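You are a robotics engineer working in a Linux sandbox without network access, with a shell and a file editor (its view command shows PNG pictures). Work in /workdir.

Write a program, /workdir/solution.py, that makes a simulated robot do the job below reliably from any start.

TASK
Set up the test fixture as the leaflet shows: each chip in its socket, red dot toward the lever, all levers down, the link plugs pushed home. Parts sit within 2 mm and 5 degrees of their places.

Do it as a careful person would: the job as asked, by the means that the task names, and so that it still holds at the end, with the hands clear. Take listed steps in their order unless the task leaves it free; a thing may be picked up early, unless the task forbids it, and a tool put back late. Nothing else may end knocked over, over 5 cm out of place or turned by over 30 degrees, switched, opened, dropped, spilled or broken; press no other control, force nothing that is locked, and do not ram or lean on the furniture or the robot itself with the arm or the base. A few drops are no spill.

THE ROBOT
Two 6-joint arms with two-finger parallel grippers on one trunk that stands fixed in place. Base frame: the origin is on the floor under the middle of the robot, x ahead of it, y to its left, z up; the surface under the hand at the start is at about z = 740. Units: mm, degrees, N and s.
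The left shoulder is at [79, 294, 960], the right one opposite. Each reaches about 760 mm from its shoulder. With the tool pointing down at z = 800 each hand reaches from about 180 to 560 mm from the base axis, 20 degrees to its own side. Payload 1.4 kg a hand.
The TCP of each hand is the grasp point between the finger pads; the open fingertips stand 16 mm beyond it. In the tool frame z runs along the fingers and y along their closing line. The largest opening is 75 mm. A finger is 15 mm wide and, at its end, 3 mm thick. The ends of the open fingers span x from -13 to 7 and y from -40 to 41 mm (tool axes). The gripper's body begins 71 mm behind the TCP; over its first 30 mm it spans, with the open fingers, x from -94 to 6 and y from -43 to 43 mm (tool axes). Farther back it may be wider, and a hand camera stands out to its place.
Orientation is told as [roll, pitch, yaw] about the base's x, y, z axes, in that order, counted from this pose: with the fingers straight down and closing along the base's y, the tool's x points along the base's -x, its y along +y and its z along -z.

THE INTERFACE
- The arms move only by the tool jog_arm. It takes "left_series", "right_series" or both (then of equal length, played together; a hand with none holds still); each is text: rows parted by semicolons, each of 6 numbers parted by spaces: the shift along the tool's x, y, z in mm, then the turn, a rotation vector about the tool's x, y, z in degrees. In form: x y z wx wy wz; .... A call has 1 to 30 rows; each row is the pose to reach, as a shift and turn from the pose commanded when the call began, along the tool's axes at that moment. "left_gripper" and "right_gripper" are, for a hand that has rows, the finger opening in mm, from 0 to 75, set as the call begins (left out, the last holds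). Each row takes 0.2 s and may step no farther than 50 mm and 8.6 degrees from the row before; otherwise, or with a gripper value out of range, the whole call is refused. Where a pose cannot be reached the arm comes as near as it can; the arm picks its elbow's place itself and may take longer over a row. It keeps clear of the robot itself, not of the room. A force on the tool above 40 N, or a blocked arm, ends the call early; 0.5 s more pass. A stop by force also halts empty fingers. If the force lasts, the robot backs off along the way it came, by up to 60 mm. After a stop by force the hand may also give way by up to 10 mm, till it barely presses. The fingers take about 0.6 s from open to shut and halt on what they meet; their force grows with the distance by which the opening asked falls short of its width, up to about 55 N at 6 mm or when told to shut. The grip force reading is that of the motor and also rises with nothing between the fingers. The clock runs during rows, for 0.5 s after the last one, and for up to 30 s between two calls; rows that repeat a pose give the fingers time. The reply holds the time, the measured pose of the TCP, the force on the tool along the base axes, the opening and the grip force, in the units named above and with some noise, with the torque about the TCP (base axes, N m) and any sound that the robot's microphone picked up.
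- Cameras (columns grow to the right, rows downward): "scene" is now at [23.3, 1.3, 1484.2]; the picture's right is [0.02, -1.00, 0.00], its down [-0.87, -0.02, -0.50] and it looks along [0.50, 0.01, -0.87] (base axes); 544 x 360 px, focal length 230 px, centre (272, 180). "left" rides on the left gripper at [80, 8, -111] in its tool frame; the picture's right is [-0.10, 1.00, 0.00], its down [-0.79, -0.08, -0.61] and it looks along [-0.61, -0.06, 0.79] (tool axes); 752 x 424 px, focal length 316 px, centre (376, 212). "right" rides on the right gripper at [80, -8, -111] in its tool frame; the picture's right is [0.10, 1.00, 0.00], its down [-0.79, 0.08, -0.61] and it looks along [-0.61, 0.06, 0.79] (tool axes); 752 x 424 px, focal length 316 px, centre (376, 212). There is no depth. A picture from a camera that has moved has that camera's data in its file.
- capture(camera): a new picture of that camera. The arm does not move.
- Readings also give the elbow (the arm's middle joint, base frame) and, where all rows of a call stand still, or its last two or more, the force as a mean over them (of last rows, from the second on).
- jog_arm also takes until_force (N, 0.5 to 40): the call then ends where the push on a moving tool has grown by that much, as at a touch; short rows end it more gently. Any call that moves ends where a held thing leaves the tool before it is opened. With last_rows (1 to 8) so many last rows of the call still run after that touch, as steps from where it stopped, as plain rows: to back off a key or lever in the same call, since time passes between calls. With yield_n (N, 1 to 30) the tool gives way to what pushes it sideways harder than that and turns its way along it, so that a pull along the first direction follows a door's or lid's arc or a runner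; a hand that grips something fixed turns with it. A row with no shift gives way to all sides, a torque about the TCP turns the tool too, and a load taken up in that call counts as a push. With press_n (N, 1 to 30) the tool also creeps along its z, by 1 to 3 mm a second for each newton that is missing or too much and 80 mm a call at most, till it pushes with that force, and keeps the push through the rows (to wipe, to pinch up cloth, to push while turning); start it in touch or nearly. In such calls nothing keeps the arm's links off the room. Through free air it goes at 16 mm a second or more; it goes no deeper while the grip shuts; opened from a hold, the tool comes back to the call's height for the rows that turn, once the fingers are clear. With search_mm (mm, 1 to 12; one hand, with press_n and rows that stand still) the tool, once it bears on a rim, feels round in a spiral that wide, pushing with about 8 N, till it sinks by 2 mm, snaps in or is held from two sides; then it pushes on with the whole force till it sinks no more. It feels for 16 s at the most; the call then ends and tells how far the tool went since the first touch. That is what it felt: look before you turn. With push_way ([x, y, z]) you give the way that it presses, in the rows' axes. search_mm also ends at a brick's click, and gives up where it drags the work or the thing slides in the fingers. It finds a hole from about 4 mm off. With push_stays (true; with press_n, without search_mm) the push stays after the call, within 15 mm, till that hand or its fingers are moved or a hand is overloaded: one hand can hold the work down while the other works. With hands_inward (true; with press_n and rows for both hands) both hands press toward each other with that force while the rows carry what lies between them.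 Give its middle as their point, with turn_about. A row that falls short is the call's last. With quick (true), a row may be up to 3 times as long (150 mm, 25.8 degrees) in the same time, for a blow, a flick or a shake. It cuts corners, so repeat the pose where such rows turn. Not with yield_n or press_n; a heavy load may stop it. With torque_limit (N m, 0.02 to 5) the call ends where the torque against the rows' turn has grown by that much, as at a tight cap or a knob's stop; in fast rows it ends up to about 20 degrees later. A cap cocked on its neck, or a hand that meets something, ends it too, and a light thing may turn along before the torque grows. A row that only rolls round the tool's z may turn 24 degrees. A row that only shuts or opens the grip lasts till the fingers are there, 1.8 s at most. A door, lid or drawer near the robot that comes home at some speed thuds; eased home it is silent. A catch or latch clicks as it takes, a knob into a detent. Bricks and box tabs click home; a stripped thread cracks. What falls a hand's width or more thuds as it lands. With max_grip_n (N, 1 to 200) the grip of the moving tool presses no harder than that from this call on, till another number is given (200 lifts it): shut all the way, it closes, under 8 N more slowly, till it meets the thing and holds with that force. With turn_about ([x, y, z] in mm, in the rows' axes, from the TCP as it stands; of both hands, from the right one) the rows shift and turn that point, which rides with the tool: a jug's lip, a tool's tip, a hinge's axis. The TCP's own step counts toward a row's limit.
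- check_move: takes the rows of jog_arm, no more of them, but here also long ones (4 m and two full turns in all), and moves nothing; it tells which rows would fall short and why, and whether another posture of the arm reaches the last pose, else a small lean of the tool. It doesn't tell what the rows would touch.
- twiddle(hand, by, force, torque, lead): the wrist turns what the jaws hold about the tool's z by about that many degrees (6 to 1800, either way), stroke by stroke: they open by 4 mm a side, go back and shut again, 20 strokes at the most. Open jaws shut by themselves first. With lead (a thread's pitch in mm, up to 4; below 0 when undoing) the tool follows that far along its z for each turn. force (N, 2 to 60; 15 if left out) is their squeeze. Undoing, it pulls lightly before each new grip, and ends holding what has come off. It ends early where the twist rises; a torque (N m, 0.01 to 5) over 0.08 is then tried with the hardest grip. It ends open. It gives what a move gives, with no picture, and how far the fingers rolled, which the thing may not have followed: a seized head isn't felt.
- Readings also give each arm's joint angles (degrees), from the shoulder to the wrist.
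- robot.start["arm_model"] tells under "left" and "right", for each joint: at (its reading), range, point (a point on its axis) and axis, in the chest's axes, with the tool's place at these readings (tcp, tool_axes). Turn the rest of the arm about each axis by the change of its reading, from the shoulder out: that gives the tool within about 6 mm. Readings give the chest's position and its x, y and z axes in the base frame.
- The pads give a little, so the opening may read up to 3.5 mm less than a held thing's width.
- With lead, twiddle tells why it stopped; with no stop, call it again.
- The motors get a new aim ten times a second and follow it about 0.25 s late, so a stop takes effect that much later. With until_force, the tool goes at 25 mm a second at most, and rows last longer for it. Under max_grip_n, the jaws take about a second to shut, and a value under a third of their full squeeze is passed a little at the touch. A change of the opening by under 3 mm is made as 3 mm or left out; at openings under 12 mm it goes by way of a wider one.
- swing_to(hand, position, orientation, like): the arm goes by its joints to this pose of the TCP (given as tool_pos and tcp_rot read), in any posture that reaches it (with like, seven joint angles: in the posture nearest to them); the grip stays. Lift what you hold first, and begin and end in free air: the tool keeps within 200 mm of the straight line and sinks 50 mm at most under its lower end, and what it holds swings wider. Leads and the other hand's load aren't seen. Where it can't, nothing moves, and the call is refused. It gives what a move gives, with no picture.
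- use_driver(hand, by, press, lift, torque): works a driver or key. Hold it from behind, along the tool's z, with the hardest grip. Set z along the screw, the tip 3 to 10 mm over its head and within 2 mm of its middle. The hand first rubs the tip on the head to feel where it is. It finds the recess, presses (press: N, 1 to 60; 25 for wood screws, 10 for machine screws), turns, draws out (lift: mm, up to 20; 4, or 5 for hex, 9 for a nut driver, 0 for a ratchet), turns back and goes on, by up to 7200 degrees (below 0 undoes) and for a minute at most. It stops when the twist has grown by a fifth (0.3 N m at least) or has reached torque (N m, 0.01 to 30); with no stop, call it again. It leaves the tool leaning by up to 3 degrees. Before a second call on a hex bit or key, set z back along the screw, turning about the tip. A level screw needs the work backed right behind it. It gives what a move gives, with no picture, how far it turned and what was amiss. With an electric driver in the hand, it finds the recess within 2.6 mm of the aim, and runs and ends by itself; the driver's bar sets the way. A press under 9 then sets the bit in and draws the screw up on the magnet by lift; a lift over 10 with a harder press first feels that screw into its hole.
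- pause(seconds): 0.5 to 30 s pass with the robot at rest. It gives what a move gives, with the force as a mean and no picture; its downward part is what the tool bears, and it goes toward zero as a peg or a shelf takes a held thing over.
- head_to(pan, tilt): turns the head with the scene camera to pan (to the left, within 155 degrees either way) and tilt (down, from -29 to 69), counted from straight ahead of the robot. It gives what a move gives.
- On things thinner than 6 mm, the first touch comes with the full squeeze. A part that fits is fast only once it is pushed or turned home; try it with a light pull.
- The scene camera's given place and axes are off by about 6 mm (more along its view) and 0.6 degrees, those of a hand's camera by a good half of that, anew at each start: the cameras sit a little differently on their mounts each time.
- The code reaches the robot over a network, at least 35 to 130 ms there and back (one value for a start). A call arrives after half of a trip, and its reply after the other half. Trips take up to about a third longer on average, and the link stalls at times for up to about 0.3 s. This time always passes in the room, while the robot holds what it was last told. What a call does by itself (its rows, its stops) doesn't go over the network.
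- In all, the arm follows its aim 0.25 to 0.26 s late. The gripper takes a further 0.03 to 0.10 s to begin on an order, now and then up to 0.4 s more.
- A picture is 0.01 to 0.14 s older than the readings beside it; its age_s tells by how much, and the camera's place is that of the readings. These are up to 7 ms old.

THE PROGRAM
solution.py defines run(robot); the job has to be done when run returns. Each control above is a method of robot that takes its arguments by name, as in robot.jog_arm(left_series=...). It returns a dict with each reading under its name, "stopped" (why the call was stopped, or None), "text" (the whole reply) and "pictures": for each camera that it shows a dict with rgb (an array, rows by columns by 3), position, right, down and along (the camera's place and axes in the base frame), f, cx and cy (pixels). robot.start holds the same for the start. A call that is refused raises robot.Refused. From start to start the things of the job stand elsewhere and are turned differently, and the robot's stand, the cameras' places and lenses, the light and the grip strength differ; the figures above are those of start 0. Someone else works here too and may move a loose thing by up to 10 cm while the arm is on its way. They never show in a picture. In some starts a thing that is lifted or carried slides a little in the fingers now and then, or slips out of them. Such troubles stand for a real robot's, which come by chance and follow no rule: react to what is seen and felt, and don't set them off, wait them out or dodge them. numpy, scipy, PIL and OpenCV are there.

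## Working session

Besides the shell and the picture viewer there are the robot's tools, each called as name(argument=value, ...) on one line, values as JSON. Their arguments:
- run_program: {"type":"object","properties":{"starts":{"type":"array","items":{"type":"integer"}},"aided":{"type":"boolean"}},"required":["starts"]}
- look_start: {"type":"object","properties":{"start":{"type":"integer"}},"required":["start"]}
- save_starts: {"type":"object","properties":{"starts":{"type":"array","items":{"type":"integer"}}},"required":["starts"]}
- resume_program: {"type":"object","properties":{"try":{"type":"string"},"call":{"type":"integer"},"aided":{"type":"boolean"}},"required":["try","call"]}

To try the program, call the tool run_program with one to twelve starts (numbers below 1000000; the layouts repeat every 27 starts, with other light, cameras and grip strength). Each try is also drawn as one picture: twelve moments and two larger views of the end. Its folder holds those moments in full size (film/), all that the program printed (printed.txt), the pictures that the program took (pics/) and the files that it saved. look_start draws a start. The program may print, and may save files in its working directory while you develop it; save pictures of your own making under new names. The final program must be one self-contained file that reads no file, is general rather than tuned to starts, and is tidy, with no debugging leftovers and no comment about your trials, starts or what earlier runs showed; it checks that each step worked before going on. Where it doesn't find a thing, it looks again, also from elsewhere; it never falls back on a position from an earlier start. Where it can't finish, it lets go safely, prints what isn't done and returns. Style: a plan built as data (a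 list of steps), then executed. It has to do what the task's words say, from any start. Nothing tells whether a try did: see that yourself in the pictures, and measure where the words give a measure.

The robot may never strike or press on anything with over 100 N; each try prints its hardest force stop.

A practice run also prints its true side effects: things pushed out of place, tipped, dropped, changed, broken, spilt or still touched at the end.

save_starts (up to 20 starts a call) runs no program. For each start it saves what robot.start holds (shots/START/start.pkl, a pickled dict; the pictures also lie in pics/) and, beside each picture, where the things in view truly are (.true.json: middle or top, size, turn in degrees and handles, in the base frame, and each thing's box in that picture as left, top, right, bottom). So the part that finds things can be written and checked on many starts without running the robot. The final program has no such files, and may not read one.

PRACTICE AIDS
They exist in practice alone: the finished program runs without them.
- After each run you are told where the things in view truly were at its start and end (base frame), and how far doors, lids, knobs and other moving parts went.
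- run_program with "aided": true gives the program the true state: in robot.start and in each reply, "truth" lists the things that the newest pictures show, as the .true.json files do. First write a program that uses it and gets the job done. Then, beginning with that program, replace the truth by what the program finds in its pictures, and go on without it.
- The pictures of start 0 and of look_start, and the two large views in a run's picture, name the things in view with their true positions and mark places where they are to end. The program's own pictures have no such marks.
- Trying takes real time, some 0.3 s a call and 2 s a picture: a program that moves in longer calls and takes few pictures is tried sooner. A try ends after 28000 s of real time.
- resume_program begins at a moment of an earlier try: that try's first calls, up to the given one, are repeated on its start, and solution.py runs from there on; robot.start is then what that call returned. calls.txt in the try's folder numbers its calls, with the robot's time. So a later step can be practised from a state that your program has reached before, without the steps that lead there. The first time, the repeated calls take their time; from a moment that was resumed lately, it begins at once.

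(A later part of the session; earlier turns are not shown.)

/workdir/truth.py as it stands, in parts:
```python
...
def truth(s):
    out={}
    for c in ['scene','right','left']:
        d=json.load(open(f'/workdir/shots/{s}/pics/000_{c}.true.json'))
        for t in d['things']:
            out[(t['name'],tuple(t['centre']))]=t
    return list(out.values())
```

```bash
cd /workdir && cat src/37_things.py src/40_arm.py
```

```text
# ---------------------------------------------------------------- the loose parts

def patch(xs, ys, z=0.):
    return np.array([(x, y, z) for x in xs for y in ys], float)


TIP = np.array([.5, 0, 15.6])        # the middle of the fingertips' ends


def tips_at(point, pitch=0., yaw=0., lean=0.):
    """Tool pose(s) with the fingertips at a point; a pitch below zero points them ahead."""
    return pose(point) @ spin(2, yaw) @ spin(0, lean) @ spin(1, pitch) @ DOWN @ shift(*-TIP)


class Chip:
    kind, bounds, width = 'chip', ((-25.5, -8, -CHIP_HEIGHT), (25.5, 8, 0)), CHIP_WIDTH
    resting = shift(z=TABLE + CHIP_HEIGHT)
    opening, squeeze = 27, 10
    grasps = np.array([tips_at((0, 0, -4), pitch, yaw) for yaw in (0, 180) for pitch in (0, -10, -20, -30)])
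    grasp_costs = np.tile([.3, 0, .3, 1.2], 2)

    def __init__(self, colour, X):
        self.colour, self.pose, self.shape, self.home = colour, X, chip_shape(colour), None

    @staticmethod
    def colour_at(view, X):
        body, lid, dot = (view.colour(carry(X, points)) for points in (
            patch((-12, -9, 10, 13, 16, 19, 22), (-4, 0, 4)), patch((-3, 0, 3), (-3, 0, 3)), patch((DOT_X - 1, DOT_X + 1), (-1, 1))))
        if body is None or lid is None or dot is None:
            return None
        if body[0] + body[2] > 2.17 * body[1]:
            return 'purple'
        gold = lid[0] / body[0] - lid[2] / body[2]
        return 'white' if (body[0] / dot[0] - .83) / .17 + (gold - .1) / .12 > 0 else 'grey'

    @staticmethod
    def spot(view):
        """All chips in a view, each with the share of its outline that agrees."""
        r, g, b = np.moveaxis(view.soft + 8, 2, 0)
        found = []
        for blob in blobs((r > 1.45 * g) & (r > 1.4 * b) & (r > 90) & (view.open > 0), 3):
            dot = view.on_level(blob, TABLE + 15)
            if not (1.5 < np.ptp(dot, axis=0).max() < 11 and norm(dot[0] - view.camera[:3, 3]) < 480):
                continue
            poses = shift(*dot.mean(0)) @ spin(2, np.arange(0, 360, 3.)) @ shift(-DOT_X)
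            scores = [match(view, chip_shape(colour)((0, 0, 1)), poses, 1.2) for colour in CHIP_LOOKS]
            colour, X = list(CHIP_LOOKS)[np.argmax(np.max(scores, 1))], poses[np.max(scores, 0).argmax()]
            for _ in range(2):
                fit = Fit(view, chip_shape(colour), X, (8, 8, 8, 1, 1, 4), reaches=(4, 3, 2, 2))
                colour, X = Chip.colour_at(view, fit.pose), fit.pose
                if colour is None:
                    break
            note('chip', colour, fit.share, fit.count, X[:3, 3], heading(X))  #dev
            if colour and fit.share > .65 and fit.count > 55:
                found.append((Chip(colour, X), fit))
        return found


LYING = shift(-PLUG_TALL / 2) @ spin(1, 90)         # a plug on its side, about its body's middle, pins toward -x


class Plug:
    kind, bounds, width = 'plug', ((-6.5, -15, -PIN_LENGTH), (6.5, 15, PLUG_TALL)), PLUG_WIDE

    def __init__(self, colour, X):
        self.colour, self.pose, self.shape, self.home = colour, X, plug_shape(colour), None

    @staticmethod
    def masks(rgb):
        r, g, b = np.moveaxis(rgb + 8, -1, 0)
        return {'red': (r > 1.5 * g) & (r > 1.5 * b), 'yellow': (r > 1.4 * b) & (g > 1.25 * b) & (r > g),
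                'blue': (b > 2.1 * r) & (b > 1.35 * g), 'white': (np.minimum(r, b) > .85 * np.maximum(r, b)) & (r > 150) & (g < 1.15 * r)}

    @staticmethod
    def spot(view, colours):
        """The plugs of these colours that lie in a view, each with its fit."""
        places = grid((400, 2), (400, 2)).reshape(401, 401, 2) + view.on_level(view.centre, TABLE)[:2]
        places = np.dstack([places, np.full((401, 401), TABLE + 8)])
        pixels = view.pixels(places)
        clear = (nearest(view.open, pixels) > 0) & (norm(places - view.camera[:3, 3], axis=2) < 480)
        masks, found = Plug.masks(sample(view.soft, pixels)), []
        tries = grid((6, 3), (6, 3), (177, 6))
        for colour in colours:
            mask, shape, fits = (masks[colour] & clear).astype(np.float32), plug_shape(colour), []
            inside = cv2.blur(mask, (11, 11))
            merit = inside - 1.5 * cv2.blur(mask, (35, 35))
            for _ in range(4):
                v, u = np.unravel_index(merit.argmax(), merit.shape)
                if merit[v, u] < .25:
                    break
                cv2.circle(merit, (int(u), int(v)), 14, -1, -1)
                poses = shift(*places[v, u, :2], TABLE + PLUG_THICK / 2) @ pose(tries * [1, 1, 0], tries * [0, 0, 1]) @ LYING
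                scores = np.zeros(len(poses))
                for yaw in np.arange(-165, 180, 30):
                    some = abs(tries[:, 2] - yaw) <= 15
                    eye = (inv(level(*places[v, u], yaw) @ LYING) @ view.camera)[:3, 3]
                    scores[some] = match(view, shape(eye), poses[some], 1.5)
                for _ in range(3):
                    X = poses[scores.argmax()]
                    scores[abs(wrap(tries[:, 2] - tries[scores.argmax(), 2])) < 40] = -99
                    fit = Fit(view, shape, X, (6, 6, 3, 3, 3, 6), X @ inv(LYING), reaches=(5, 4, 3, 2))
                    inner = view.colour(carry(fit.pose, patch((-3, 3), (-9, 0, 9), 13)))
                    note('plug', colour, merit[v, u], fit.share, fit.count, (fit.pose @ inv(LYING))[:3, 3], heading(fit.pose @ inv(LYING)))  #dev
                    if inner is not None and Plug.masks(inner)[colour]:
                        fits.append(fit)
            best = max(fits, key=lambda fit: fit.share * fit.count, default=None)
            if best and best.share > .6 and best.count > 40:
                found.append((Plug(colour, best.pose), best))
        return found


# ---------------------------------------------------------------- one arm with its camera

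FRICTION_BAND = np.array([.2, .65, .2, .2, .2, 0])      # how far each joint trails its command
STIFFNESS = np.array([1.3, 1.2, 1.3, .175, .175, .175])     # N m for each degree that a joint is held back
ERROR_DOUBT = np.r_[12, 12, 12, 2.5, 2.5, 2.5, [3.5] * 6, .2, .3, .8, 1.]
JOINT_SETS = np.array([[m >> k & 1 for k in range(5)] + [1] for m in range(32)], bool)


class Trouble(Exception):
    """A step did not work out."""


def camera_of(picture):
    u, _, vt = np.linalg.svd(np.c_[picture['right'], picture['down'], picture['along']])
    camera = shift(*picture['position'])
    camera[:3, :3] = u @ vt
    return camera


class Arm:
    """Moves a soft arm whose readings are off: a model of that error is learnt from the fixture."""

    def __init__(self, robot, side):
        self.robot, self.side, self.s = robot, side, SIDES[side]
        self.read(robot.start)
        self.mount = inv(self.reading) @ camera_of(robot.start['pictures'][side])
        self.sent, self.aim, self.way = self.q.copy(), self.q.copy(), np.zeros(6)
        self.error, self.hub, self.sightings = np.zeros(len(ERROR_DOUBT)), shift(500, 0, BOARD), []
        self.touch_up = np.eye(4)       # what the latest picture adds to the model
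        self.lost_track, self.glow = False, .8
        self.load, self.hold = None, None       # what the hand holds, and its pose in the tool frame

    def read(self, reply):
        self.reading = shift(*reply[self.side + '_tool_pos'])
        self.reading[:3, :3] = Rotation.from_euler('xyz', reply[self.side + '_tcp_rot'], degrees=True).as_matrix()
        self.reading = self.reading @ DOWN
        q = np.delete(reply[self.side + '_joint angles'], 2)
        places = forward(self.s, q + np.r_[np.zeros((1, 6)), .01 * np.eye(6)])[:, :3, 3]
        J = (places[1:] - places[0]).T / .01
        self.q = q + np.linalg.solve(J.T @ J + np.eye(6), J.T @ (self.reading[:3, 3] - places[0]))
        self.opening = reply[self.side + '_grip_width']
        self.force = np.array(reply[self.side + '_ft_force'])

    # ---- where the hand truly is

    def base(self, error):
        return self.hub @ pose(error[:3], error[3:6]) @ inv(self.hub)

    def bend(self, q, error):
        return error[6:12] + np.r_[0, error[12:], 0] * gravity_torques(self.s, q)

    def model(self, q, error):
        return self.base(error) @ forward(self.s, q + self.bend(q, error))

    def pose_at(self, q):
        return self.touch_up @ self.model(q, self.error)

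    @property
    def pose(self):
        return self.pose_at(self.q)

    def joints_for(self, G):
        true = q = backward(self.s, inv(self.touch_up @ self.base(self.error)) @ G)
        for _ in range(3):
            q = true - self.bend(q, self.error)
        return np.where(true[..., 2:3] > np.degrees(BEND) + 3, q, LOWEST - 9)

    def reaches(self, G, room=0.):
        return joint_room(self.joints_for(G)) >= room

    def learn(self, G, information):
        """Take in that the TCP is truly at G, as far as the information (tool axes) goes."""
        doubt = inv(information + 1e-6 * np.eye(6)) + np.diag([.8, .8, .8, .15, .15, .15]) ** 2
        near = [k for k, seen in enumerate(self.sightings) if abs(seen[0] - self.q).max() < 3]
        if len(near) > 1:
            del self.sightings[near[0]]
        self.sightings.append((self.q.copy(), inv(G), np.linalg.cholesky(inv(doubt)).T))
        q, there, weight = map(np.array, zip(*self.sightings))

        def misses(scaled):
            miss = np.einsum('nij,nj->ni', weight, parts(there @ self.model(q, scaled * ERROR_DOUBT)))
            return np.r_[(miss / (1 + (miss ** 2).sum(1, keepdims=True) / 40) ** .25).ravel(), scaled]

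        self.error = least_squares(misses, self.error / ERROR_DOUBT, method='lm', xtol=1e-4).x * ERROR_DOUBT

    # ---- pictures

    def view(self, covered=True):
        picture = self.robot.capture(camera=self.side)['pictures'][self.side]
        keep('view', self.side, picture, self.pose, self.mount, self.opening, self.q, self.glow)  #dev
        cover = [carry(self.pose, part) for part in gripper_parts(self.opening)] if covered else ()
        return View(picture, self.pose @ self.mount, cover, self.glow if covered else 0)

    def find_mount(self):
        """Measure where the camera sits from the outline of the open fingers."""
        view, outline, G = self.view(False), finger_outline(self.opening), self.pose
        poses = G @ pose(grid(*[(10, 1.25)] * 3))
        fit = Fit([view], lambda eye: outline, G, (3, 3, 3, .3, .3, .3), view.camera,
                  poses[match(view, outline, poses, 2.5).argmax()], (5, 4, 3, 2), False)
        note('mount', self.side, fit.share, parts(inv(fit.pose) @ G))  #dev
        if fit.share > .55:
            self.mount = inv(fit.pose) @ view.camera
        return fit.share > .55

    # ---- motion

    def swing(self, q):
        """Go through free air to a posture; this also fixes the pose that later rows count from."""
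        G = forward(self.s, q)
        self.read(self.robot.swing_to(hand=self.side, position=G[:3, 3].tolist(), like=np.insert(q, 2, 0).tolist(),
                                      orientation=Rotation.from_matrix((G @ DOWN)[:3, :3]).as_euler('xyz', degrees=True).tolist()))
        self.sent, self.aim, self.touch_up, self.lost_track = q.copy(), q.copy(), np.eye(4), False

    def send(self, aims, grip=None, squeeze=200):
        """Play joint aims. The last rows rock the wrist roll: the robot's own solver skips steps
        that are too small, and this keeps it working till it has converged."""
        aims = np.clip(np.array(aims + aims[-1:] * 2), LOWEST - 1, HIGHEST + 1)
        rows = aims.copy()
        rocked = min(4, len(rows))
        rows[-rocked:, 5] += .35 + .7 * (-1.) ** np.arange(rocked, 0, -1)
        steps, last = [], self.sent
        for row in rows:
            d = parts(inv(forward(self.s, last)) @ forward(self.s, row))
            count = 1 + int(max(norm(d[:3]) / 42, norm(d[3:]) / 7.5))
            steps += [last + (row - last) * (k + 1) / count for k in range(count)]
            last = row
        extra = {} if grip is None else {self.side + '_gripper': float(grip), 'max_grip_n': squeeze}
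        for some in np.array_split(np.array(steps), -(-len(steps) // 30)):
            self.jog(parts(inv(forward(self.s, self.sent)) @ forward(self.s, some)), **extra)
            self.sent, self.aim, extra = some[-1], aims[-1], {}

    def jog(self, rows, **options):
        series = '; '.join(' '.join(f'{v:.4f}' for v in row) for row in rows)
        reply = self.robot.jog_arm(**{self.side + '_series': series}, **options)
        self.read(reply)
        if reply['stopped']:
            self.sent, self.aim, self.lost_track = self.q.copy(), self.q.copy(), True
            raise Trouble(f'the {self.side} arm was stopped: {reply["stopped"]}')

    def follow(self, postures, **grip):
        """Pass through postures, leading each joint by its friction band."""
        aims, last = [], self.q
        for q in postures:
            self.way = np.where(abs(q - last) > .04, np.sign(q - last), self.way)
            aims.append(q + self.way * FRICTION_BAND)
            last = q
        self.send(aims, **grip)

    def glide(self, G, speed=12., **grip):
        """Straight to G at so many mm a row."""
        d = parts(inv(self.pose) @ G)
        postures = self.joints_for(between(self.pose, G, 1 + int(max(norm(d[:3]) / speed, norm(d[3:]) / 4))))
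        if joint_room(postures[-1]) < -1.5 or joint_room(postures).min() < -4:
            raise Trouble(f'the {self.side} arm cannot reach that far')
        self.follow(postures, **grip)

    def settle(self, X, at=np.eye(4), within=.6, tries=6, weights=(1, 1, 1, .5, .5, .7)):
        """Bring the frame at (in the tool's) to X. Joints move in little jerks, so each try uses
        as few of them as it can."""
        weights = np.array(weights, float)
        for attempt in range(tries + 1):
            here = self.pose @ at
            miss = np.r_[X[:3, 3] - here[:3, 3], parts(X @ inv(here))[3:]] * weights
            if attempt == tries or norm(miss[:3]) < within and norm(miss[3:]) < within:
                note('  settled', attempt, miss / weights)  #dev
                return norm(miss[:3]) < within
            moved = self.pose_at(self.q + .01 * np.eye(6)) @ at
            J = (np.c_[moved[:, :3, 3] - here[:3, 3], parts(moved @ inv(here))[:, 3:]] * weights).T / .01
            steps = np.array([np.linalg.lstsq(J * used, miss, rcond=None)[0] for used in JOINT_SETS])
            cost = ((steps @ J.T - miss) ** 2 + JOINT_SETS * np.array([.3, .4, .8, .5, .15, 0]) ** 2 + .5 * steps ** 2).sum(1)
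            step = steps[cost.argmin()]
            moving = abs(step) > .03
            aim = np.where(np.sign(step) == self.way, self.aim + step, self.q + step + .8 * np.sign(step) * FRICTION_BAND)
            aim[5] = self.aim[5] + .7 * step[5]
            self.way = np.where(moving, np.sign(step), self.way)
            self.send([np.where(moving, aim, self.aim)] * 2)

    def lean(self, G, force, point, rows=4):
        """Press with a force (N, base axes) at a point of the tool that is held back at G: each
        joint is sent beyond its place by as much as its share of the force demands."""
        q = self.joints_for(G)
        places = carry(self.pose_at(q + np.r_[np.zeros((1, 6)), .01 * np.eye(6)]), [point])[:, 0]
        torques = (places[1:] - places[0]) @ force / np.radians(.01) / 1000
        self.send(list(np.linspace(self.aim, q + torques / STIFFNESS, rows + 1)[1:]))

    def grip(self, opening, squeeze=200, rows=4):
        self.jog(np.zeros((rows, 6)), **{self.side + '_gripper': float(opening), 'max_grip_n': squeeze})
```

```bash
cd /workdir && cat src/50_bench.py src/60_handling.py
```

```text
# ---------------------------------------------------------------- the bench: what stands where

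CELL, CORNER, CELLS = 2., np.array([-100., -900.]), (560, 900)
PARKED = np.array([-25., -5, 100, 70, 90, 0])


def cells_of(points):
    return (points[..., 1::-1] - CORNER[::-1]) / CELL


def hand_points(arm, opening):
    """Points spread over the hand, and which of them belong to the fingertips."""
    steps = np.linspace(0, 1, 9)[:, None, None, None]
    solids = gripper_parts(opening) + [carry(arm.mount, CAMERA), np.array([(0, 0, -112), carry(arm.mount, [(0, 0, -12)])[0]])]
    points = np.vstack([(c[:, None] + steps * (c - c[:, None])).reshape(-1, 3) for c in solids])
    corners = np.vstack(solids)
    spacing = np.where(points[:, 2:] > -12, 3., 11.)
    points = np.vstack([corners, points[np.unique(np.floor(points / spacing) + spacing / 100, axis=0, return_index=True)[1]]])
    return points, points[:, 2] > -12


class Heights:
    """How high things stand all over the table."""

    def __init__(self, ground):
        self.tight = ground
        self.wide = None

    def add(self, X, low, high):
        corners = carry(X, box(low, high))
        hull = cv2.convexHull(np.rint(cells_of(corners) * 16).astype(np.int32))
        (u, v), (w, h) = np.maximum(hull[:, 0].min(0) // 16 - 1, 0), np.ptp(hull[:, 0], axis=0) // 16 + 4
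        window = self.tight[v:v + h, u:u + w]
        if window.size:
            patch = cv2.fillConvexPoly(np.zeros_like(window), hull - np.int32([16 * u, 16 * v]), float(corners[:, 2].max()), 8, 4)
            np.maximum(window, patch, out=window)

    def under(self, points):
        return nearest(self.tight, cells_of(points))

    def clearance(self, G, hand):
        """Height of the fingertips, and of the rest of the hand, over whatever is below them."""
        if self.wide is None:
            self.wide = cv2.dilate(self.tight, cv2.getStructuringElement(cv2.MORPH_ELLIPSE, (7, 7)))
        points, tips = hand
        P, Q = carry(G, points[tips]), carry(G, points[~tips])
        return (P[..., 2] - self.under(P)).min(-1), (Q[..., 2] - nearest(self.wide, cells_of(Q))).min(-1)


class Ground:
    """Where the pictures have shown the bare table."""

    def __init__(self):
        self.places = np.dstack([np.moveaxis(np.indices(CELLS), 0, 2) * CELL + CORNER, np.full(CELLS, TABLE)])
        self.bare = np.zeros(CELLS, bool)

    def survey(self, view):
        """Which cells this view shows, and which of them are bare."""
        r, g, b = np.moveaxis(np.log(view.soft + 4), 2, 0)
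        bluish = (b - r > .12) & (b - r < .62) & (g - r > .3 * (b - r)) & (g - r < .85 * (b - r)) & (b > 3.6)
        if bluish.any():
            bluish &= b - r > .5 * np.median((b - r)[bluish])
        pixels, way = view.pixels(self.places), self.places - view.camera[:3, 3]
        seen = (nearest(view.open, pixels) > 0) & (norm(way, axis=2) < np.minimum(-2.6 * way[..., 2], 1.9 * view.f))
        return seen, seen & nearest(bluish, pixels)

    def take_in(self, view):
        self.bare |= cv2.morphologyEx(self.survey(view)[1].astype(np.uint8), cv2.MORPH_OPEN, np.ones((3, 3))) > 0

    def heights(self):
        return np.where(self.bare, TABLE, TABLE + 24).astype(np.float32)


def spot_fixture(view):
    """The fixture's pose in a picture from afar, or None."""
    r, g, b = np.moveaxis(view.soft + 8, 2, 0)
    green = (g > 1.25 * r) & (g > 1.06 * b) & (g > 35)
    fits = []
    for blob in blobs(cv2.morphologyEx(green.astype(np.uint8), cv2.MORPH_CLOSE, np.ones((5, 5))), 300)[:4]:
        (x, y), (a, b), angle = cv2.minAreaRect(view.on_level(blob, BOARD)[:, :2].astype(np.float32))
        if not (120 < min(a, b) < 230 and 230 < max(a, b) < 380):
            continue
        yaw = angle + 90 * (a > b)
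        guess = level(x, y, BOARD, yaw + 180 * (abs(wrap(yaw - np.degrees(np.arctan2(y, x)))) > 90))
        tries = grid((15, 3), (36, 3), (6, 1.5))
        poses = guess @ pose(tries * [1, 1, 0], tries * [0, 0, 1])
        best = poses[match(view, in_sight(view, fixture_shape, guess)[::2], poses, 1.).argmax()]
        fits.append(Fit([view], fixture_shape, best, (10, 10, 5, .5, .5, 3), reaches=(3, 2, 2), small=False))
        note('fixture', fits[-1].share, fits[-1].pose[:3, 3], heading(fits[-1].pose))  #dev
    best = max(fits, key=lambda fit: fit.share, default=None)
    return level(*best.pose[:2, 3], BOARD, heading(best.pose)) if best and best.share > .45 else None


class Bench:
    def __init__(self, robot):
        self.robot = robot
        self.arms = [Arm(robot, side) for side in SIDES]
        self.fixture = None
        self.ground = Ground()
        self.things, self.levers_down = [], set()

    def on_board(self):
        """Boxes (fixture frame) around the levers and whatever has been put in."""
        boxes = [((-84, y + 8, 0), (-55, y + 18, 12)) if k in self.levers_down else ((-61, y + 8, 0), (-51, y + 18, 37))
                 for k, y in enumerate(STATIONS)]
        for thing in self.things:
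            if thing.home is not None:
                corners = carry(inv(self.fixture) @ thing.pose, box(*thing.bounds))
                boxes.append((corners.min(0), corners.max(0)))
        return boxes

    def heights(self, but=None):
        heights = Heights(self.ground.heights())
        heights.add(self.fixture, (-85, -161, 0), (85, 161, 1))
        for low, high in self.on_board() + [((-61, y - 11.5, 0), (5, y + 11.5, SOCKET_TOP)) for y in STATIONS]:
            heights.add(self.fixture, low, high)
        for thing in self.things:
            if thing is not but and thing.home is None and thing.pose is not None:
                heights.add(thing.pose, *thing.bounds)
        return heights

    # ---- getting about

    def above(self, arm, G, rise):
        """G lifted, and drawn toward the shoulder as far as the reach demands."""
        inward = unit(np.r_[np.array([60, -300 * arm.s]) - G[:2, 3], 0])
        poses = pose(np.arange(0, 60, 3)[:, None] * inward + [0, 0, rise]) @ G
        room = joint_room(arm.joints_for(poses))
        return poses[(room > 0).argmax() if room.max() > 0 else room.argmax()]

    def travel(self, arm, G, grip=None):
        """Go to G over the top of everything, with the other arm out of the way."""
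        for other in self.arms:
            if other is not arm and abs(other.q - PARKED).max() > 5:
                self.park(other)
        self.go(arm, G, grip)

    def go(self, arm, G, grip=None):
        points, tips = hand_points(arm, max(arm.opening, grip or 0))
        if arm.load:
            points, tips = np.vstack([points, carry(arm.hold, box(*arm.load.bounds))]), np.r_[tips, np.zeros(8, bool)]
        heights, here = self.heights(arm.load), arm.pose

        def gap(poses):
            return np.minimum(*heights.clearance(poses, (points, tips)))

        for margin in (25, 45, 70, 100, 140):
            ends = [self.above(arm, X, np.clip(margin - gap(X), 0, margin + 30)) for X in (here, G)]
            a, b = arm.joints_for(np.array(ends))
            path = a + (b - a) * np.linspace(0, 1, 25)[:, None]
            if min(joint_room(a), joint_room(b)) > -4 and gap(arm.pose_at(path)).min() > 16:
                break
        else:
            raise Trouble(f'the {arm.side} arm finds no clear way')
        moved = arm.pose_at(path)
        length = max(norm(np.diff(moved[:, :3, 3], axis=0), axis=1).sum() / (26 if arm.load else 40), abs(b - a).max() / 7)
        ease = (1 - np.cos(np.linspace(0, np.pi, 3 + int(1.5 * length))[1:])) / 2
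        rise, fall = (arm.joints_for(between(A, B, int(norm(A[:3, 3] - B[:3, 3]) / 14) + 1)) for A, B in ((here, ends[0]), (ends[1], G)))
        if arm.lost_track:
            arm.follow(rise)
            arm.swing(a)
            rise = rise[-1:]
        if grip is not None and abs(grip - arm.opening) > 2:
            if len(rise) > 1:
                arm.follow(rise)
            arm.follow(np.vstack([a + (b - a) * ease[:, None], fall]), grip=grip)
        else:
            arm.follow(np.vstack([rise, a + (b - a) * ease[:, None], fall]))
        if abs(b - a).max() > 8:
            arm.touch_up = np.eye(4)

    def park(self, arm):
        self.go(arm, arm.pose_at(PARKED))
        arm.swing(PARKED)

    def vantage(self, arm, point, distance, prefer=(0, 0), spot=(0, -.15)):
        """A pose from which the camera has the point at that distance and spot (tangents) of its picture."""
        toward = np.degrees(np.arctan2(point[1] + 300 * arm.s, point[0] - 60))
        tries = grid((50, 5), (60, 10))
        poses = spin(2, toward + tries[:, 1]) @ spin(1, -tries[:, 0]) @ DOWN
        poses[:, :3, 3] = point - carry(poses @ arm.mount, [unit(np.r_[spot, 1]) * distance])[:, 0]
        gap = np.minimum(*self.heights().clearance(poses, hand_points(arm, 75)))
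        cost = np.where(arm.reaches(poses, 4) & (gap > 30), norm((tries - prefer) * [1, .5], axis=1), np.inf)
        return poses[cost.argmin()] if np.isfinite(cost.min()) else None

    # ---- finding the fixture

    def scene(self, pan):
        self.robot.head_to(pan=pan, tilt=56)
        picture = self.robot.capture(camera='scene')['pictures']['scene']
        keep('view', 'scene', picture, np.eye(4), camera_of(picture), 0, 0)  #dev
        return View(picture, camera_of(picture))

    def sight(self, arm, view, pressing=False):
        """Correct the arm's pose, and the view's, by the fixture in this view."""
        boxes, G = self.on_board(), view.camera @ inv(arm.mount)

        def shape(eye):
            return fixture_shape(eye, boxes)

        fit = Fit([view], shape, self.fixture, (3, 3, 3, .4, .4, .4), G, small=False)
        outline = in_sight(view, shape, self.fixture)[::3]
        if fit.share < .8 and len(outline) > 60:
            poses = view.camera @ pose(turn=grid((11, .65), (11, .65), (8, 1.6))) @ inv(view.camera) @ self.fixture
            scores = match(view, outline, poses, 3)
            for _ in range(4):
                start = poses[scores.argmax()]
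                fit = max(fit, Fit([view], shape, self.fixture, (15, 15, 15, 5, 5, 5), G, start, small=False), key=lambda f: f.share)
                scores[norm(poses[:, :3, 3] - start[:3, 3], axis=1) < 20] = -99
        note('sight', arm.side, fit.share, fit.count, parts(inv(G) @ self.fixture @ inv(fit.pose) @ G), arm.glow)  #dev
        if fit.share < .72 or fit.count < 90:
            return False
        G, arm.glow = self.fixture @ inv(fit.pose) @ G, fit.glow
        if not pressing:
            arm.learn(G, fit.information)
        arm.touch_up = G @ inv(arm.model(arm.q, arm.error))
        view.camera = arm.pose @ arm.mount
        return True

    def look(self, arm, pressing=False):
        """A picture from the arm, placed by the fixture where it shows."""
        view = arm.view()
        unhidden = view.open.copy()
        if arm.load:
            view.hide(carry(arm.pose @ arm.hold, box(*np.add(arm.load.bounds, [[-2], [2]]))))
        view.placed = self.sight(arm, view, pressing)
        if view.placed:
            self.ground.take_in(view)
        view.open = unhidden
        return view

    def get_bearings(self):
        for arm in self.arms:
            if not arm.find_mount():
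                arm.swing(PARKED)
                if not arm.find_mount():
                    raise Trouble(f'the {arm.side} camera does not show its fingers')
            arm.swing(PARKED)
        for pan in (0, 35, -35):
            self.fixture = spot_fixture(self.scene(pan))
            if self.fixture is not None:
                break
        else:
            raise Trouble('the fixture is not in sight')
        for arm in self.arms:
            arm.hub = self.fixture
            for y, distance, prefer in ((50, 290, (0, 0)), (90, 230, (-10, 40)), (0, 230, (25, -20)), (110, 210, (10, -60))):
                G = self.vantage(arm, carry(self.fixture, [(-10, -arm.s * y, 0)])[0], distance, prefer)
                if G is not None:
                    self.travel(arm, G)
                    self.look(arm)
            if not arm.sightings:
                raise Trouble(f'the {arm.side} camera does not find the fixture')


# ---------------------------------------------------------------- finding, taking and setting down

def raised(X, rise):
    return shift(z=rise) @ X


def strain(arm, G, rise=22.):
    """How awkward it is to be at G and to rise from there; infinite out of reach."""
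    room = np.minimum(joint_room(arm.joints_for(G)), joint_room(arm.joints_for(raised(G, rise))) + 4)
    return np.where(room > 1, 20 / (np.maximum(room, 1) + 4), np.inf)


def record(bench, thing):
    """Enter a thing that has been seen, in place of the older entry for it."""
    for known in bench.things:
        near = norm(known.pose[:3, 3] - thing.pose[:3, 3]) < 14
        if known.kind == thing.kind and (near if thing.kind == 'chip' else known.colour == thing.colour):
            if known.home is None:
                known.pose, known.colour, known.shape = thing.pose, thing.colour, thing.shape
            return known
    bench.things.append(thing)
    return thing


def search(bench, kind, colour):
    """Look over the table till a loose thing of that kind and colour is known."""
    stops = {'chip': [(-55, 290), (-150, 120), (-150, 300), (40, 290), (-50, 400), (-150, -60), (-20, 60), (-20, -80)]}[kind]
    for x, y in stops:
        found = [thing for thing in bench.things if (thing.kind, thing.colour, thing.home) == (kind, colour, None)]
        if found:
            return found
        point = carry(bench.fixture, [(x, y, -25)])[0]
        for arm in sorted(bench.arms, key=lambda arm: abs(point[1] + 300 * arm.s)):
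            G = bench.vantage(arm, point, 250, spot=(0, -.25))
            if G is not None:
                bench.travel(arm, G, 75)
                for thing, fit in Chip.spot(bench.look(arm)):
                    record(bench, thing)
                break
    raise Trouble(f'no {colour} {kind} is in sight')


def staging_places(bench, thing):
    """Poses on the bare table with room for the thing and the fingers, and what each costs."""
    free = bench.heights(thing).tight <= TABLE
    room = cv2.distanceTransform(free.astype(np.uint8), cv2.DIST_L2, 5) * CELL
    spots = bench.ground.places[::10, ::10][room[::10, ::10] > 38] * [1, 1, 0]
    spots = spots[np.argsort(norm(spots - carry(bench.fixture, [(-150, 0, -BOARD)]), axis=1))[:160]]
    places = pose(spots)[:, None] @ spin(2, np.arange(0, 360, 15.)) @ thing.resting
    return places.reshape(-1, 4, 4), np.repeat(20 / (nearest(room, cells_of(spots)) - 28), 24)


class Routes:
    """The ways to bring a thing to its goal: at once, or set down on the table and taken anew."""

    def __init__(self, bench, thing, goal):
        self.bench, self.thing, self.goal = bench, thing, goal
        self.heights = bench.heights(thing)
        self.places, self.place_costs = staging_places(bench, thing)
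        onward = [strain(arm, self.places @ g) + cost + self.direct(arm, g) for arm in bench.arms
                  for g, cost in zip(thing.grasps, thing.grasp_costs) if np.isfinite(self.direct(arm, g))]
        self.place_costs = self.place_costs + np.min(onward + [np.full(len(self.places), np.inf)], 0)

    def clear(self, arm, G):
        return self.heights.clearance(G, hand_points(arm, self.thing.opening))[1] > 3

    def direct(self, arm, g):
        return float(strain(arm, self.goal @ g))

    def onward(self, arm, g):
        """Cost and pose of the best next place for the thing when it is held by the grasp g."""
        if np.isfinite(self.direct(arm, g)):
            return self.direct(arm, g), self.goal
        costs = 5 + self.place_costs + strain(arm, self.places @ g)
        for k in np.argsort(costs)[:30]:
            if np.isfinite(costs[k]) and self.clear(arm, self.places[k] @ g):
                return costs[k], self.places[k]
        return np.inf, None

    def choose(self):
        """Cost, arm and grasp of the best way to take the thing where it lies."""
        options = [(float(strain(arm, self.thing.pose @ g)) + cost, arm, g) for arm in self.bench.arms
                   for g, cost in zip(self.thing.grasps, self.thing.grasp_costs)]
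        options = [(cost + self.onward(arm, g)[0], arm, g) for cost, arm, g in options if np.isfinite(cost)]
        return min(options, key=lambda option: option[0], default=(np.inf, None, None))


def find_again(bench, view, thing):
    """Bring a lying thing's pose up to date from a view; tells whether it was seen."""
    fit = Fit(view, thing.shape, thing.pose, (6, 6, 5, .4, .4, 3), reaches=(8, 6, 4, 3, 2))
    note('  again', fit.share, fit.count, parts(inv(thing.pose) @ fit.pose), fit.pose[:3, 3])  #dev
    if fit.share > .75 and fit.count > 30:
        thing.pose = fit.pose
        return True
    others = [known.pose[:3, 3] for known in bench.things if known is not thing]
    found = [seen.pose for seen, _ in Chip.spot(view) if seen.colour == thing.colour
             and all(norm(seen.pose[:3, 3] - other) > 14 for other in others)]
    if found:
        thing.pose = min(found, key=lambda X: norm(X[:3, 3] - thing.pose[:3, 3]))
    return bool(found)


def upright(X):
    return level(*X[:3, 3], heading(X))


def take(bench, arm, thing, g):
    """Close in on a thing by eye, grip it and lift it."""
    bench.travel(arm, raised(upright(thing.pose) @ g, 24), thing.opening)
    for rise in (9, 9, 9, 9):
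        before = thing.pose
        if not find_again(bench, bench.look(arm), thing):
            bench.things.remove(thing)
            raise Trouble(f'the {thing.colour} {thing.kind} is no longer there')
        if norm(thing.pose[:3, 3] - before[:3, 3]) > 15 or abs(wrap(heading(thing.pose) - heading(before))) > 12:
            raise Trouble(f'the {thing.colour} {thing.kind} has been moved')
        G = upright(thing.pose) @ g
        miss = parts(inv(raised(G, rise)) @ arm.pose)
        if norm(miss[:3]) < 2.5:
            break
        arm.glide(raised(G, rise), 8)
    arm.glide(G, 4)
    arm.settle(G, .7, 4)
    keep('mark', 'grasp'); arm.view()  #dev
    arm.grip(0, thing.squeeze, 6)
    note('  gripped', arm.opening)  #dev
    arm.load, arm.hold = thing, inv(arm.pose) @ thing.pose
    arm.glide(bench.above(arm, arm.pose, 25), 5)
    check_hold(bench, arm, bench.look(arm))


def check_hold(bench, arm, view):
    """Measure how the load sits in the fingers."""
    thing = arm.load
    fit = Fit(view, thing.shape, arm.pose @ arm.hold, (4, 1, 4, 1, 3, 1), reaches=(8, 6, 4, 3, 2))
    note('  hold', fit.share, fit.count, parts(inv(arm.pose @ arm.hold) @ fit.pose), arm.opening, 'tip', carry(inv(fit.pose) @ arm.pose, [TIP])[0])  #dev
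    if fit.share < .6:
        raise Trouble(f'the {thing.colour} {thing.kind} is not in the hand')
    thing.pose, arm.hold = fit.pose, inv(arm.pose) @ fit.pose


def let_go(bench, arm):
    thing = arm.load
    thing.pose, arm.load = arm.pose @ arm.hold, None
    arm.grip(thing.opening)
    arm.glide(bench.above(arm, arm.pose, 20), 5)


def set_down(bench, arm, place):
    thing = arm.load
    bench.travel(arm, raised(place @ inv(arm.hold), 22))
    check_hold(bench, arm, bench.look(arm))
    arm.glide(raised(place @ inv(arm.hold), 4), 6)
    arm.glide(raised(place @ inv(arm.hold), -1.5), 2)
    let_go(bench, arm)
    thing.pose = place
    find_again(bench, bench.look(arm), thing)
```

```bash
cd /workdir && cat src/70_chips.py src/75_levers.py exp/c1.py exp/l1.py dev/rec.py dev/viz.py dev/show.py dev/layout.py
```

```text
# ---------------------------------------------------------------- chips

SEAT_Z = SOCKET_TOP + 3


def seat_of(bench, station):
    return bench.fixture @ shift(SOCKET_X, STATIONS[station], SEAT_Z)


def seat_chip(bench, arm, station):
    chip, seat = arm.load, seat_of(bench, station)
    bench.travel(arm, raised(seat @ inv(arm.hold), 24))
    check_hold(bench, arm, bench.look(arm))
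    arm.glide(raised(seat @ inv(arm.hold), 8), 5)
    for _ in range(3):
        check_hold(bench, arm, bench.look(arm))
        miss = parts(inv(raised(seat, 8)) @ chip.pose)
        note('  over', miss)  #dev
        if norm(miss[:2]) < .6 and abs(miss[5]) < .6:
            break
        arm.settle(raised(seat @ inv(arm.hold), 8), .45, 5, (1, 1, .3))
    arm.glide(raised(seat @ inv(arm.hold), 1.5), 2)
    check_hold(bench, arm, bench.look(arm))
    note('  down', parts(inv(seat) @ chip.pose), arm.force)  #dev
    let_go(bench, arm)
    find_again(bench, bench.look(arm), chip)
    note('  seated', parts(inv(seat) @ chip.pose))  #dev
    chip.home = station


def put_chip(bench, station, colour):
    seat = seat_of(bench, station)
    chip = None
    for _ in range(4):
        chips = [chip] if chip else search(bench, 'chip', colour)
        (cost, arm, g), routes = min(((routes.choose(), routes) for routes in (Routes(bench, chip, seat) for chip in chips)),
                                     key=lambda option: option[0][0])
        chip = routes.thing
        note('route', station, colour, cost, arm and arm.side, chip.pose[:3, 3], heading(chip.pose), len(routes.places))  #dev
        if not np.isfinite(cost):
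            raise Trouble(f'no way to bring the {colour} chip')
        take(bench, arm, chip, g)
        place = routes.onward(arm, inv(arm.hold))[1]
        if place is seat:
            return seat_chip(bench, arm, station)
        note('stage', place[:3, 3], heading(place))  #dev
        set_down(bench, arm, place)


# ---------------------------------------------------------------- levers
# Lever frame: the pivot, z along the lever.

KNOB_OUT, KNOB_RADIUS, KNOB_STRETCH = 22.3, 3.6, 2.4


def lever_at(bench, station, angle):
    return bench.fixture @ shift(-56, STATIONS[station] + 13.5, 7.4) @ spin(1, -angle)


def knob_shape(eye):
    ray = unit(np.array([0, 0, KNOB_OUT]) - eye)
    across, a = unit(np.cross(ray, [0, 0, 1.])), (np.arange(16)[:, None] + .5) * np.pi / 8
    outward = np.cos(a) * across + np.sin(a) * np.cross(ray, across)
    points = KNOB_RADIUS * outward + (KNOB_OUT + KNOB_STRETCH * np.sign(outward[:, 2:])) * [0, 0, 1]
    return np.c_[points, np.cross(outward, ray), np.tile(unit(np.array([1, .3, .6])), (16, 1))]


def lever_angle(bench, view, station):
    """How far a lever has been turned down, or None where the view doesn't show it."""
    angles = np.arange(-2, 96, 1.)
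    poses = lever_at(bench, station, angles)
    outlines = np.array([np.c_[carry(X, rows[:, :3]), rows[:, 3:6] @ X[:3, :3].T, rows[:, 6:]]
                         for X in poses for rows in [knob_shape((inv(X) @ view.camera)[:3, 3])]]).reshape(-1, 9)
    target, inward, weight, _ = trace(view, np.eye(4), outlines, 2)
    miss = ((view.pixels(outlines[:, :3]) - target) * inward).sum(1)
    scores = (weight * np.exp(-miss ** 2) * view.sees(outlines[:, :3])).reshape(len(angles), -1).mean(1)
    note('  lever', station, angles[scores.argmax()], scores.max(), np.sort(scores[abs(angles - angles[scores.argmax()]) > 8])[-1])  #dev
    return angles[scores.argmax()] if scores.max() > .4 else None


KNOB_GRIP = np.array([0, 0, 12.])       # where the knob sits between the pads


def at_knob(bench, station, angle, pitch):
    knob = carry(lever_at(bench, station, angle), [(0, 0, KNOB_OUT)])[0]
    return level(*knob, heading(bench.fixture)) @ spin(1, pitch) @ DOWN @ shift(*-KNOB_GRIP)


def run(robot):
    b = Bench(robot); b.get_bearings(); keep('fixture', b.fixture)
    for k, c in enumerate(('white', 'purple', 'grey', 'purple', 'white', 'grey')):
        for attempt in range(3):
            try:
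                put_chip(b, k, c); break
            except Trouble as t:
                note('TROUBLE', t); print(k, t)
                for arm in b.arms:
                    if arm.load:
                        b.things.remove(arm.load); arm.load = None; arm.grip(30)
    keep('ground', b.ground.bare)
    for arm in b.arms: b.park(arm)
def run(robot):
    b = Bench(robot); b.get_bearings(); keep('fixture', b.fixture)
    for k in (0, 3, 5):
        pitch = -20
        G = at_knob(b, k, 0, pitch)
        arm = min(b.arms, key=lambda a: strain(a, G))
        b.travel(arm, raised(G, 22), 18)
        lever_angle(b, b.look(arm), k)
        arm.glide(G, 6); b.look(arm); arm.settle(G, within=.8, tries=3)
        arm.grip(0, 30, 6); note('gripped', arm.opening)
        F, a = 4, 0
        try:
            for i in range(22):
                way = -lever_at(b, k, min(a + 10, 90))[:3, 0]
                arm.lean(at_knob(b, k, a, pitch), F * way, KNOB_GRIP, 2)
                v = b.look(arm, True)
                p = carry(inv(lever_at(b, k, 0)) @ arm.pose, [KNOB_GRIP])[0]
                now = np.degrees(np.arctan2(-p[0], p[2]))
                note(k, arm.side, 'F', F, 'angle', now, 'r', norm(p[::2]), 'y', p[1], 'seen', lever_angle(b, v, k), arm.force, parts(inv(G) @ arm.pose)[3:], arm.opening)
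                if now < a + 3: F += 2
                a = np.clip(now, 0, 90)
                if a > 88 or F > 28: break
        except Trouble as t:
            note('TROUBLE', t); print(t)
        arm.lean(arm.pose, np.zeros(3), KNOB_GRIP, 5); b.look(arm, True)
        arm.grip(15)
        arm.glide(raised(arm.pose, 25), 6)
        lever_angle(b, b.look(arm), k); b.levers_down.add(k); note(arm.error[12:])
    for arm in b.arms: b.park(arm)
import pickle, time, traceback
np.set_printoptions(precision=2, suppress=True, linewidth=200)
OUT = open('out.txt', 'w')
LOG = []
def note(*a):
    print('[%d]' % Recorder.calls, *[round(float(x), 2) if isinstance(x, (float, np.floating)) else x for x in a], file=OUT, flush=True)
def keep(*a):
    LOG.append((Recorder.calls,) + a)
class Recorder:
    calls = 0
    def __init__(s, robot):
        s.robot = robot; s.start = robot.start; s.Refused = robot.Refused; s.truth = None
    def __getattr__(s, name):
        def call(**kw):
            d = getattr(s.robot, name)(**kw); Recorder.calls += 1
            if d.get('truth'): s.truth = d['truth']
            keep('call', name, kw, {k: v for k, v in d.items() if k != 'pictures'})
            return d
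        return call
def recorded(main):
    def run(robot):
        try:
            main(Recorder(robot))
        except Exception:
            print(traceback.format_exc()[-1500:]); note(traceback.format_exc())
        finally:
            pickle.dump(LOG, open('log.pkl', 'wb'))
    return run
import sys, pickle, glob; sys.path.insert(0,'/workdir/dev'); sys.path.insert(0,'/workdir')
from lib import *
from mont import mont
def log(run):
    d=sorted(glob.glob(f'/workdir/runs/{run}') or glob.glob(f'/workdir/runs/{run}*'))[-1]; return pickle.load(open(d+'/log.pkl','rb'))
def views(run):
    out=[]
    for l in log(run):
        if l[1]=='view':
            n,_,side,pic,G,mount,w,q=l[:8]
            v=View(pic,G@mount,[carry(G,p) for p in gripper_parts(w)] if side!='scene' else (),l[8] if len(l)>8 else .8); v.mount=mount; v.n,v.side,v.tool,v.w,v.q=n,side,G,w,q; out.append(v)
    return out
def draw(v,items=(),s=2,cover=False,crop=None,rot=True):
    im=v.rgb[...,::-1].astype(np.uint8)
    if cover: im=im.copy(); im[v.open==0,2]=140
    im=cv2.resize(im,None,fx=s,fy=s,interpolation=cv2.INTER_CUBIC)
    for k,(shape,X) in enumerate(items):
        for u in v.pixels(carry(X,in_sight(v,shape,X)[:,:3])):
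            cv2.circle(im,tuple(np.rint(((u+.5)*s-.5)*16).astype(int).clip(-1e6,1e6).astype(int).tolist()),16,[(0,0,255),(0,255,0),(255,0,255),(0,255,255)][k%4],-1,cv2.LINE_AA,4)
    if crop is not None:
        c=v.pixels(np.array([crop[0]]))[0]*s; im=cv2.getRectSubPix(im,(int(crop[1]*s),int(crop[2]*s)),tuple(c.tolist()))
    return im[::-1,::-1].copy() if rot else im
def top(v,X,hx,hy,k=6):
    g=np.stack(np.meshgrid(np.arange(-hx,hx,1/k),np.arange(hy,-hy,-1/k)),-1); P=carry(X,np.c_[g.reshape(-1,2),np.zeros(g.size//2)])
    return cv2.remap(v.rgb[...,::-1].astype(np.uint8),v.pixels(P).reshape(g.shape).astype(np.float32),None,cv2.INTER_CUBIC)
import sys; sys.path.insert(0,'/workdir/dev')
from viz import *
run=sys.argv[1]; ns=[int(a) for a in sys.argv[2].split(',')]
s=float(sys.argv[3]) if len(sys.argv)>3 else 2
w,h=(int(a) for a in sys.argv[4].split('x')) if len(sys.argv)>4 else (240,170)
V=[v for v in views(run) if (v.n in ns if len(ns)!=2 else ns[0]<=v.n<=ns[1]) and v.side!='scene']
ims=[draw(v,s=s,crop=(carry(v.tool,[(0,0,18)])[0],w,h) if w<700 else None) for v in V]
mont(ims,'v/a.png',max(1,int(1500//(w*s))),labels=[f'{v.n} {v.side[0]}' for v in V])
import sys; sys.path.insert(0,'/workdir/dev'); sys.path.insert(0,'/workdir')
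from lib import *
from truth import truth
NUM='one two three four five six'.split()
def fixture_of(s):
    L=[t for t in truth(s) if 'lever' in t['name']]
    if not L: return None
    ax=np.array(L[0]['axis']); yaw=np.degrees(np.arctan2(ax[0],-ax[1])); R=spin(2,yaw)[:3,:3]
    c=np.mean([np.array(t['pivot'])-R@[-56,138.5-50*NUM.index(t['name'].split()[1]),7.5] for t in L],0)
    return level(c[0],c[1],773.6,yaw)
if __name__=='__main__':
    from mont import mont
    ims=[]; k=.3
    for s in range(27):
        im=np.full((270,440,3),255,np.uint8); px=lambda P:np.c_[220-P[:,1]*k,275-P[:,0]*k].astype(np.int32)
        def box(M,a,b,col,fill=False,off=0):
            P=px(carry(M,[(-a,-b+off,0),(a,-b+off,0),(a,b+off,0),(-a,b+off,0)])); cv2.fillPoly(im,[P],col) if fill else cv2.polylines(im,[P],True,col,1)
        for y in (300,-300): cv2.circle(im,tuple(px(np.array([[60,y]]))[0].tolist()),int(560*k),(220,220,220),1)
        F=fixture_of(s)
        if F is not None: box(F,84,160,(0,140,0))
        for t in truth(s):
            if 'size' not in t: continue
            M=level(*t['centre'],t['yaw']); a,b,c=np.array(t['size'])/2
            if 'link' in t['name']:
                col={'red':(0,0,255),'yellow':(0,200,230),'blue':(255,0,0),'white':(120,120,120)}[t['name'].split()[0]]
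                box(M,15,13,col,True,-8); box(M,9.5,8,col,False,13)
            elif 'chip rest'==t['name']: box(M,a,b,(0,0,0))
            elif 'holder' in t['name']: box(M,a,b,(150,100,150)); 
            elif 'chip' not in t['name']: box(M,a,b,(200,200,0)); print(s,t['name'],t['centre'],t['yaw'],None if F is None else (inv(F)@M)[:2,3])
        ims.append(im)
    mont(ims,'v/a.png',4)
```

View /workdir/start0/pics/000_scene.png

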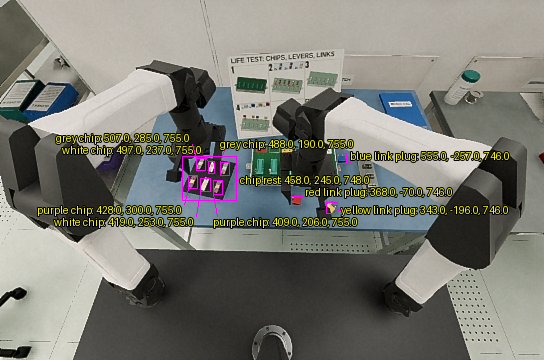

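```bash
cd /workdir && cat truth.py && python3 -c "
from truth import truth
for t in truth(0): print(t)
" | cut -c1-260; ls runs; grep -n lever runs/016*/out.txt | tail -8
```

```text
import json, pickle
def truth(s):
    out={}
    for c in ['scene','right','left']:
        d=json.load(open(f'/workdir/shots/{s}/pics/000_{c}.true.json'))
        for t in d['things']:
            out[(t['name'],tuple(t['centre']))]=t
    return list(out.values())
{'name': 'white chip', 'centre': [497.0, 237.0, 755.0], 'size': [16.0, 51.0, 8.0], 'yaw': -101.0, 'tilt': 0, 'foot_top_z': [751.0, 759.0], 'box': [412, 172, 433, 209]}
{'name': 'purple chip', 'centre': [428.0, 300.0, 755.0], 'size': [16.0, 51.0, 8.0], 'yaw': 79.0, 'tilt': 0, 'foot_top_z': [751.0, 759.0], 'box': [465, 113, 493, 158]}
{'name': 'grey chip', 'centre': [488.0, 190.0, 755.0], 'size': [16.0, 51.0, 8.0], 'yaw': -101.0, 'tilt': 0, 'foot_top_z': [751.0, 759.0], 'box': [376, 169, 393, 206]}
{'name': 'purple chip', 'centre': [409.0, 206.0, 755.0], 'size': [16.0, 51.0, 8.0], 'yaw': -101.0, 'tilt': 0, 'foot_top_z': [751.0, 759.0], 'box': [383, 105, 404, 151]}
{'name': 'white chip', 'centre': [419.0, 253.0, 755.0], 'size': [16.0, 51.0, 8.0], 'yaw': 79.0, 'tilt': 0, 'foot_top_z': [751.0, 759.0], 'box': [424, 109, 449, 155]}
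{'name': 'grey chip', 'centre': [507.0, 285.0, 755.0], 'size': [16.0, 51.0, 8.0], 'yaw': -101.0, 'tilt': 0, 'foot_top_z': [751.0, 759.0], 'box': [448, 185, 458, 211]}
{'name': 'red link plug', 'centre': [368.0, -70.0, 746.0], 'size': [30.0, 13.0, 42.0], 'yaw': -13.0, 'tilt': 90, 'foot_top_z': [740.0, 753.0], 'box': [109, 93, 160, 125]}
{'name': 'yellow link plug', 'centre': [343.0, -196.0, 746.0], 'size': [30.0, 13.0, 42.0], 'yaw': -134.0, 'tilt': 90, 'foot_top_z': [740.0, 753.0], 'box': [0, 73, 33, 119]}
{'name': 'blue link plug', 'centre': [555.0, -257.0, 746.0], 'size': [30.0, 13.0, 42.0], 'yaw': -84.0, 'tilt': 90, 'foot_top_z': [740.0, 753.0], 'box': [68, 233, 94, 255]}
{'name': 'white link plug', 'centre': [572.0, -446.0, 746.0], 'size': [30.0, 13.0, 42.0], 'yaw': 28.0, 'tilt': 90, 'foot_top_z': [740.0, 753.0]}
{'name': 'socket one lever', 'centre': [454.0, 69.0, 801.0], 'handles': [[454.0, 69.0, 804.0]], 'moves': 'turns', 'axis': [0.0, -1.0, 0.0], 'pivot': [454.0, 69.0, 781.0], 'now': 0.0, 'shut_open': [90.0, 0.0], 'box': [268, 183, 278, 200]}
{'name': 'socket four lever', 'centre': [454.0, -82.0, 801.0], 'handles': [[454.0, -82.0, 804.0]], 'moves': 'turns', 'axis': [0.0, -1.0, 0.0], 'pivot': [454.0, -82.0, 781.0], 'now': 0.0, 'shut_open': [90.0, 0.0], 'box': [136, 193, 154, 210]}
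{'name': 'socket three lever', 'centre': [454.0, -31.0, 801.0], 'handles': [[454.0, -31.0, 804.0]], 'moves': 'turns', 'axis': [0.0, -1.0, 0.0], 'pivot': [454.0, -31.0, 781.0], 'now': 0.0, 'shut_open': [90.0, 0.0], 'box': [179, 190, 194, 207]}
{'name': 'chip rest', 'centre': [458.0, 245.0, 748.0], 'size': [156.0, 160.0, 16.0], 'yaw': -101.0, 'tilt': 0, 'foot_top_z': [740.0, 756.0], 'box': [359, 84, 514, 214]}
{'name': 'socket five lever', 'centre': [454.0, -131.0, 801.0], 'handles': [[454.0, -131.0, 804.0]], 'moves': 'turns', 'axis': [0.0, -1.0, 0.0], 'pivot': [454.0, -131.0, 781.0], 'now': 0.0, 'shut_open': [90.0, 0.0], 'box': [93, 196, 113, 214]}
{'name': 'socket two lever', 'centre': [454.0, 19.0, 801.0], 'handles': [[454.0, 19.0, 804.0]], 'moves': 'turns', 'axis': [0.0, -1.0, 0.0], 'pivot': [454.0, 19.0, 781.0], 'now': 0.0, 'shut_open': [90.0, 0.0], 'box': [223, 186, 236, 204]}
002_start1
004_start1
006_start1
006_start28
007_start2
007_start7
008_start2
008_start7
009_start7
010_start7
011_start7
012_start2
012_start25
013_start1
014_start1
014_start2
015_start3
016_start3
96:[101]   lever 5 88.0 0.27 0.13
99:[103]   lever 5 88.0 0.24 0.14
102:[105]   lever 5 85.0 0.22 0.11
105:[107]   lever 5 85.0 0.26 0.13
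108:[109]   lever 5 90.0 0.24 0.19
111:[111]   lever 5 78.0 0.12 0.11
114:[113]   lever 5 66.0 0.19 0.12
118:[118]   lever 5 91.0 0.87 0.3
```

```bash
cd /workdir && python3 dev/layout.py | head -20
```

```text
25 leaflet [689.0, 461.0, 873.0] -57.0 [303.21 -91.15]
```

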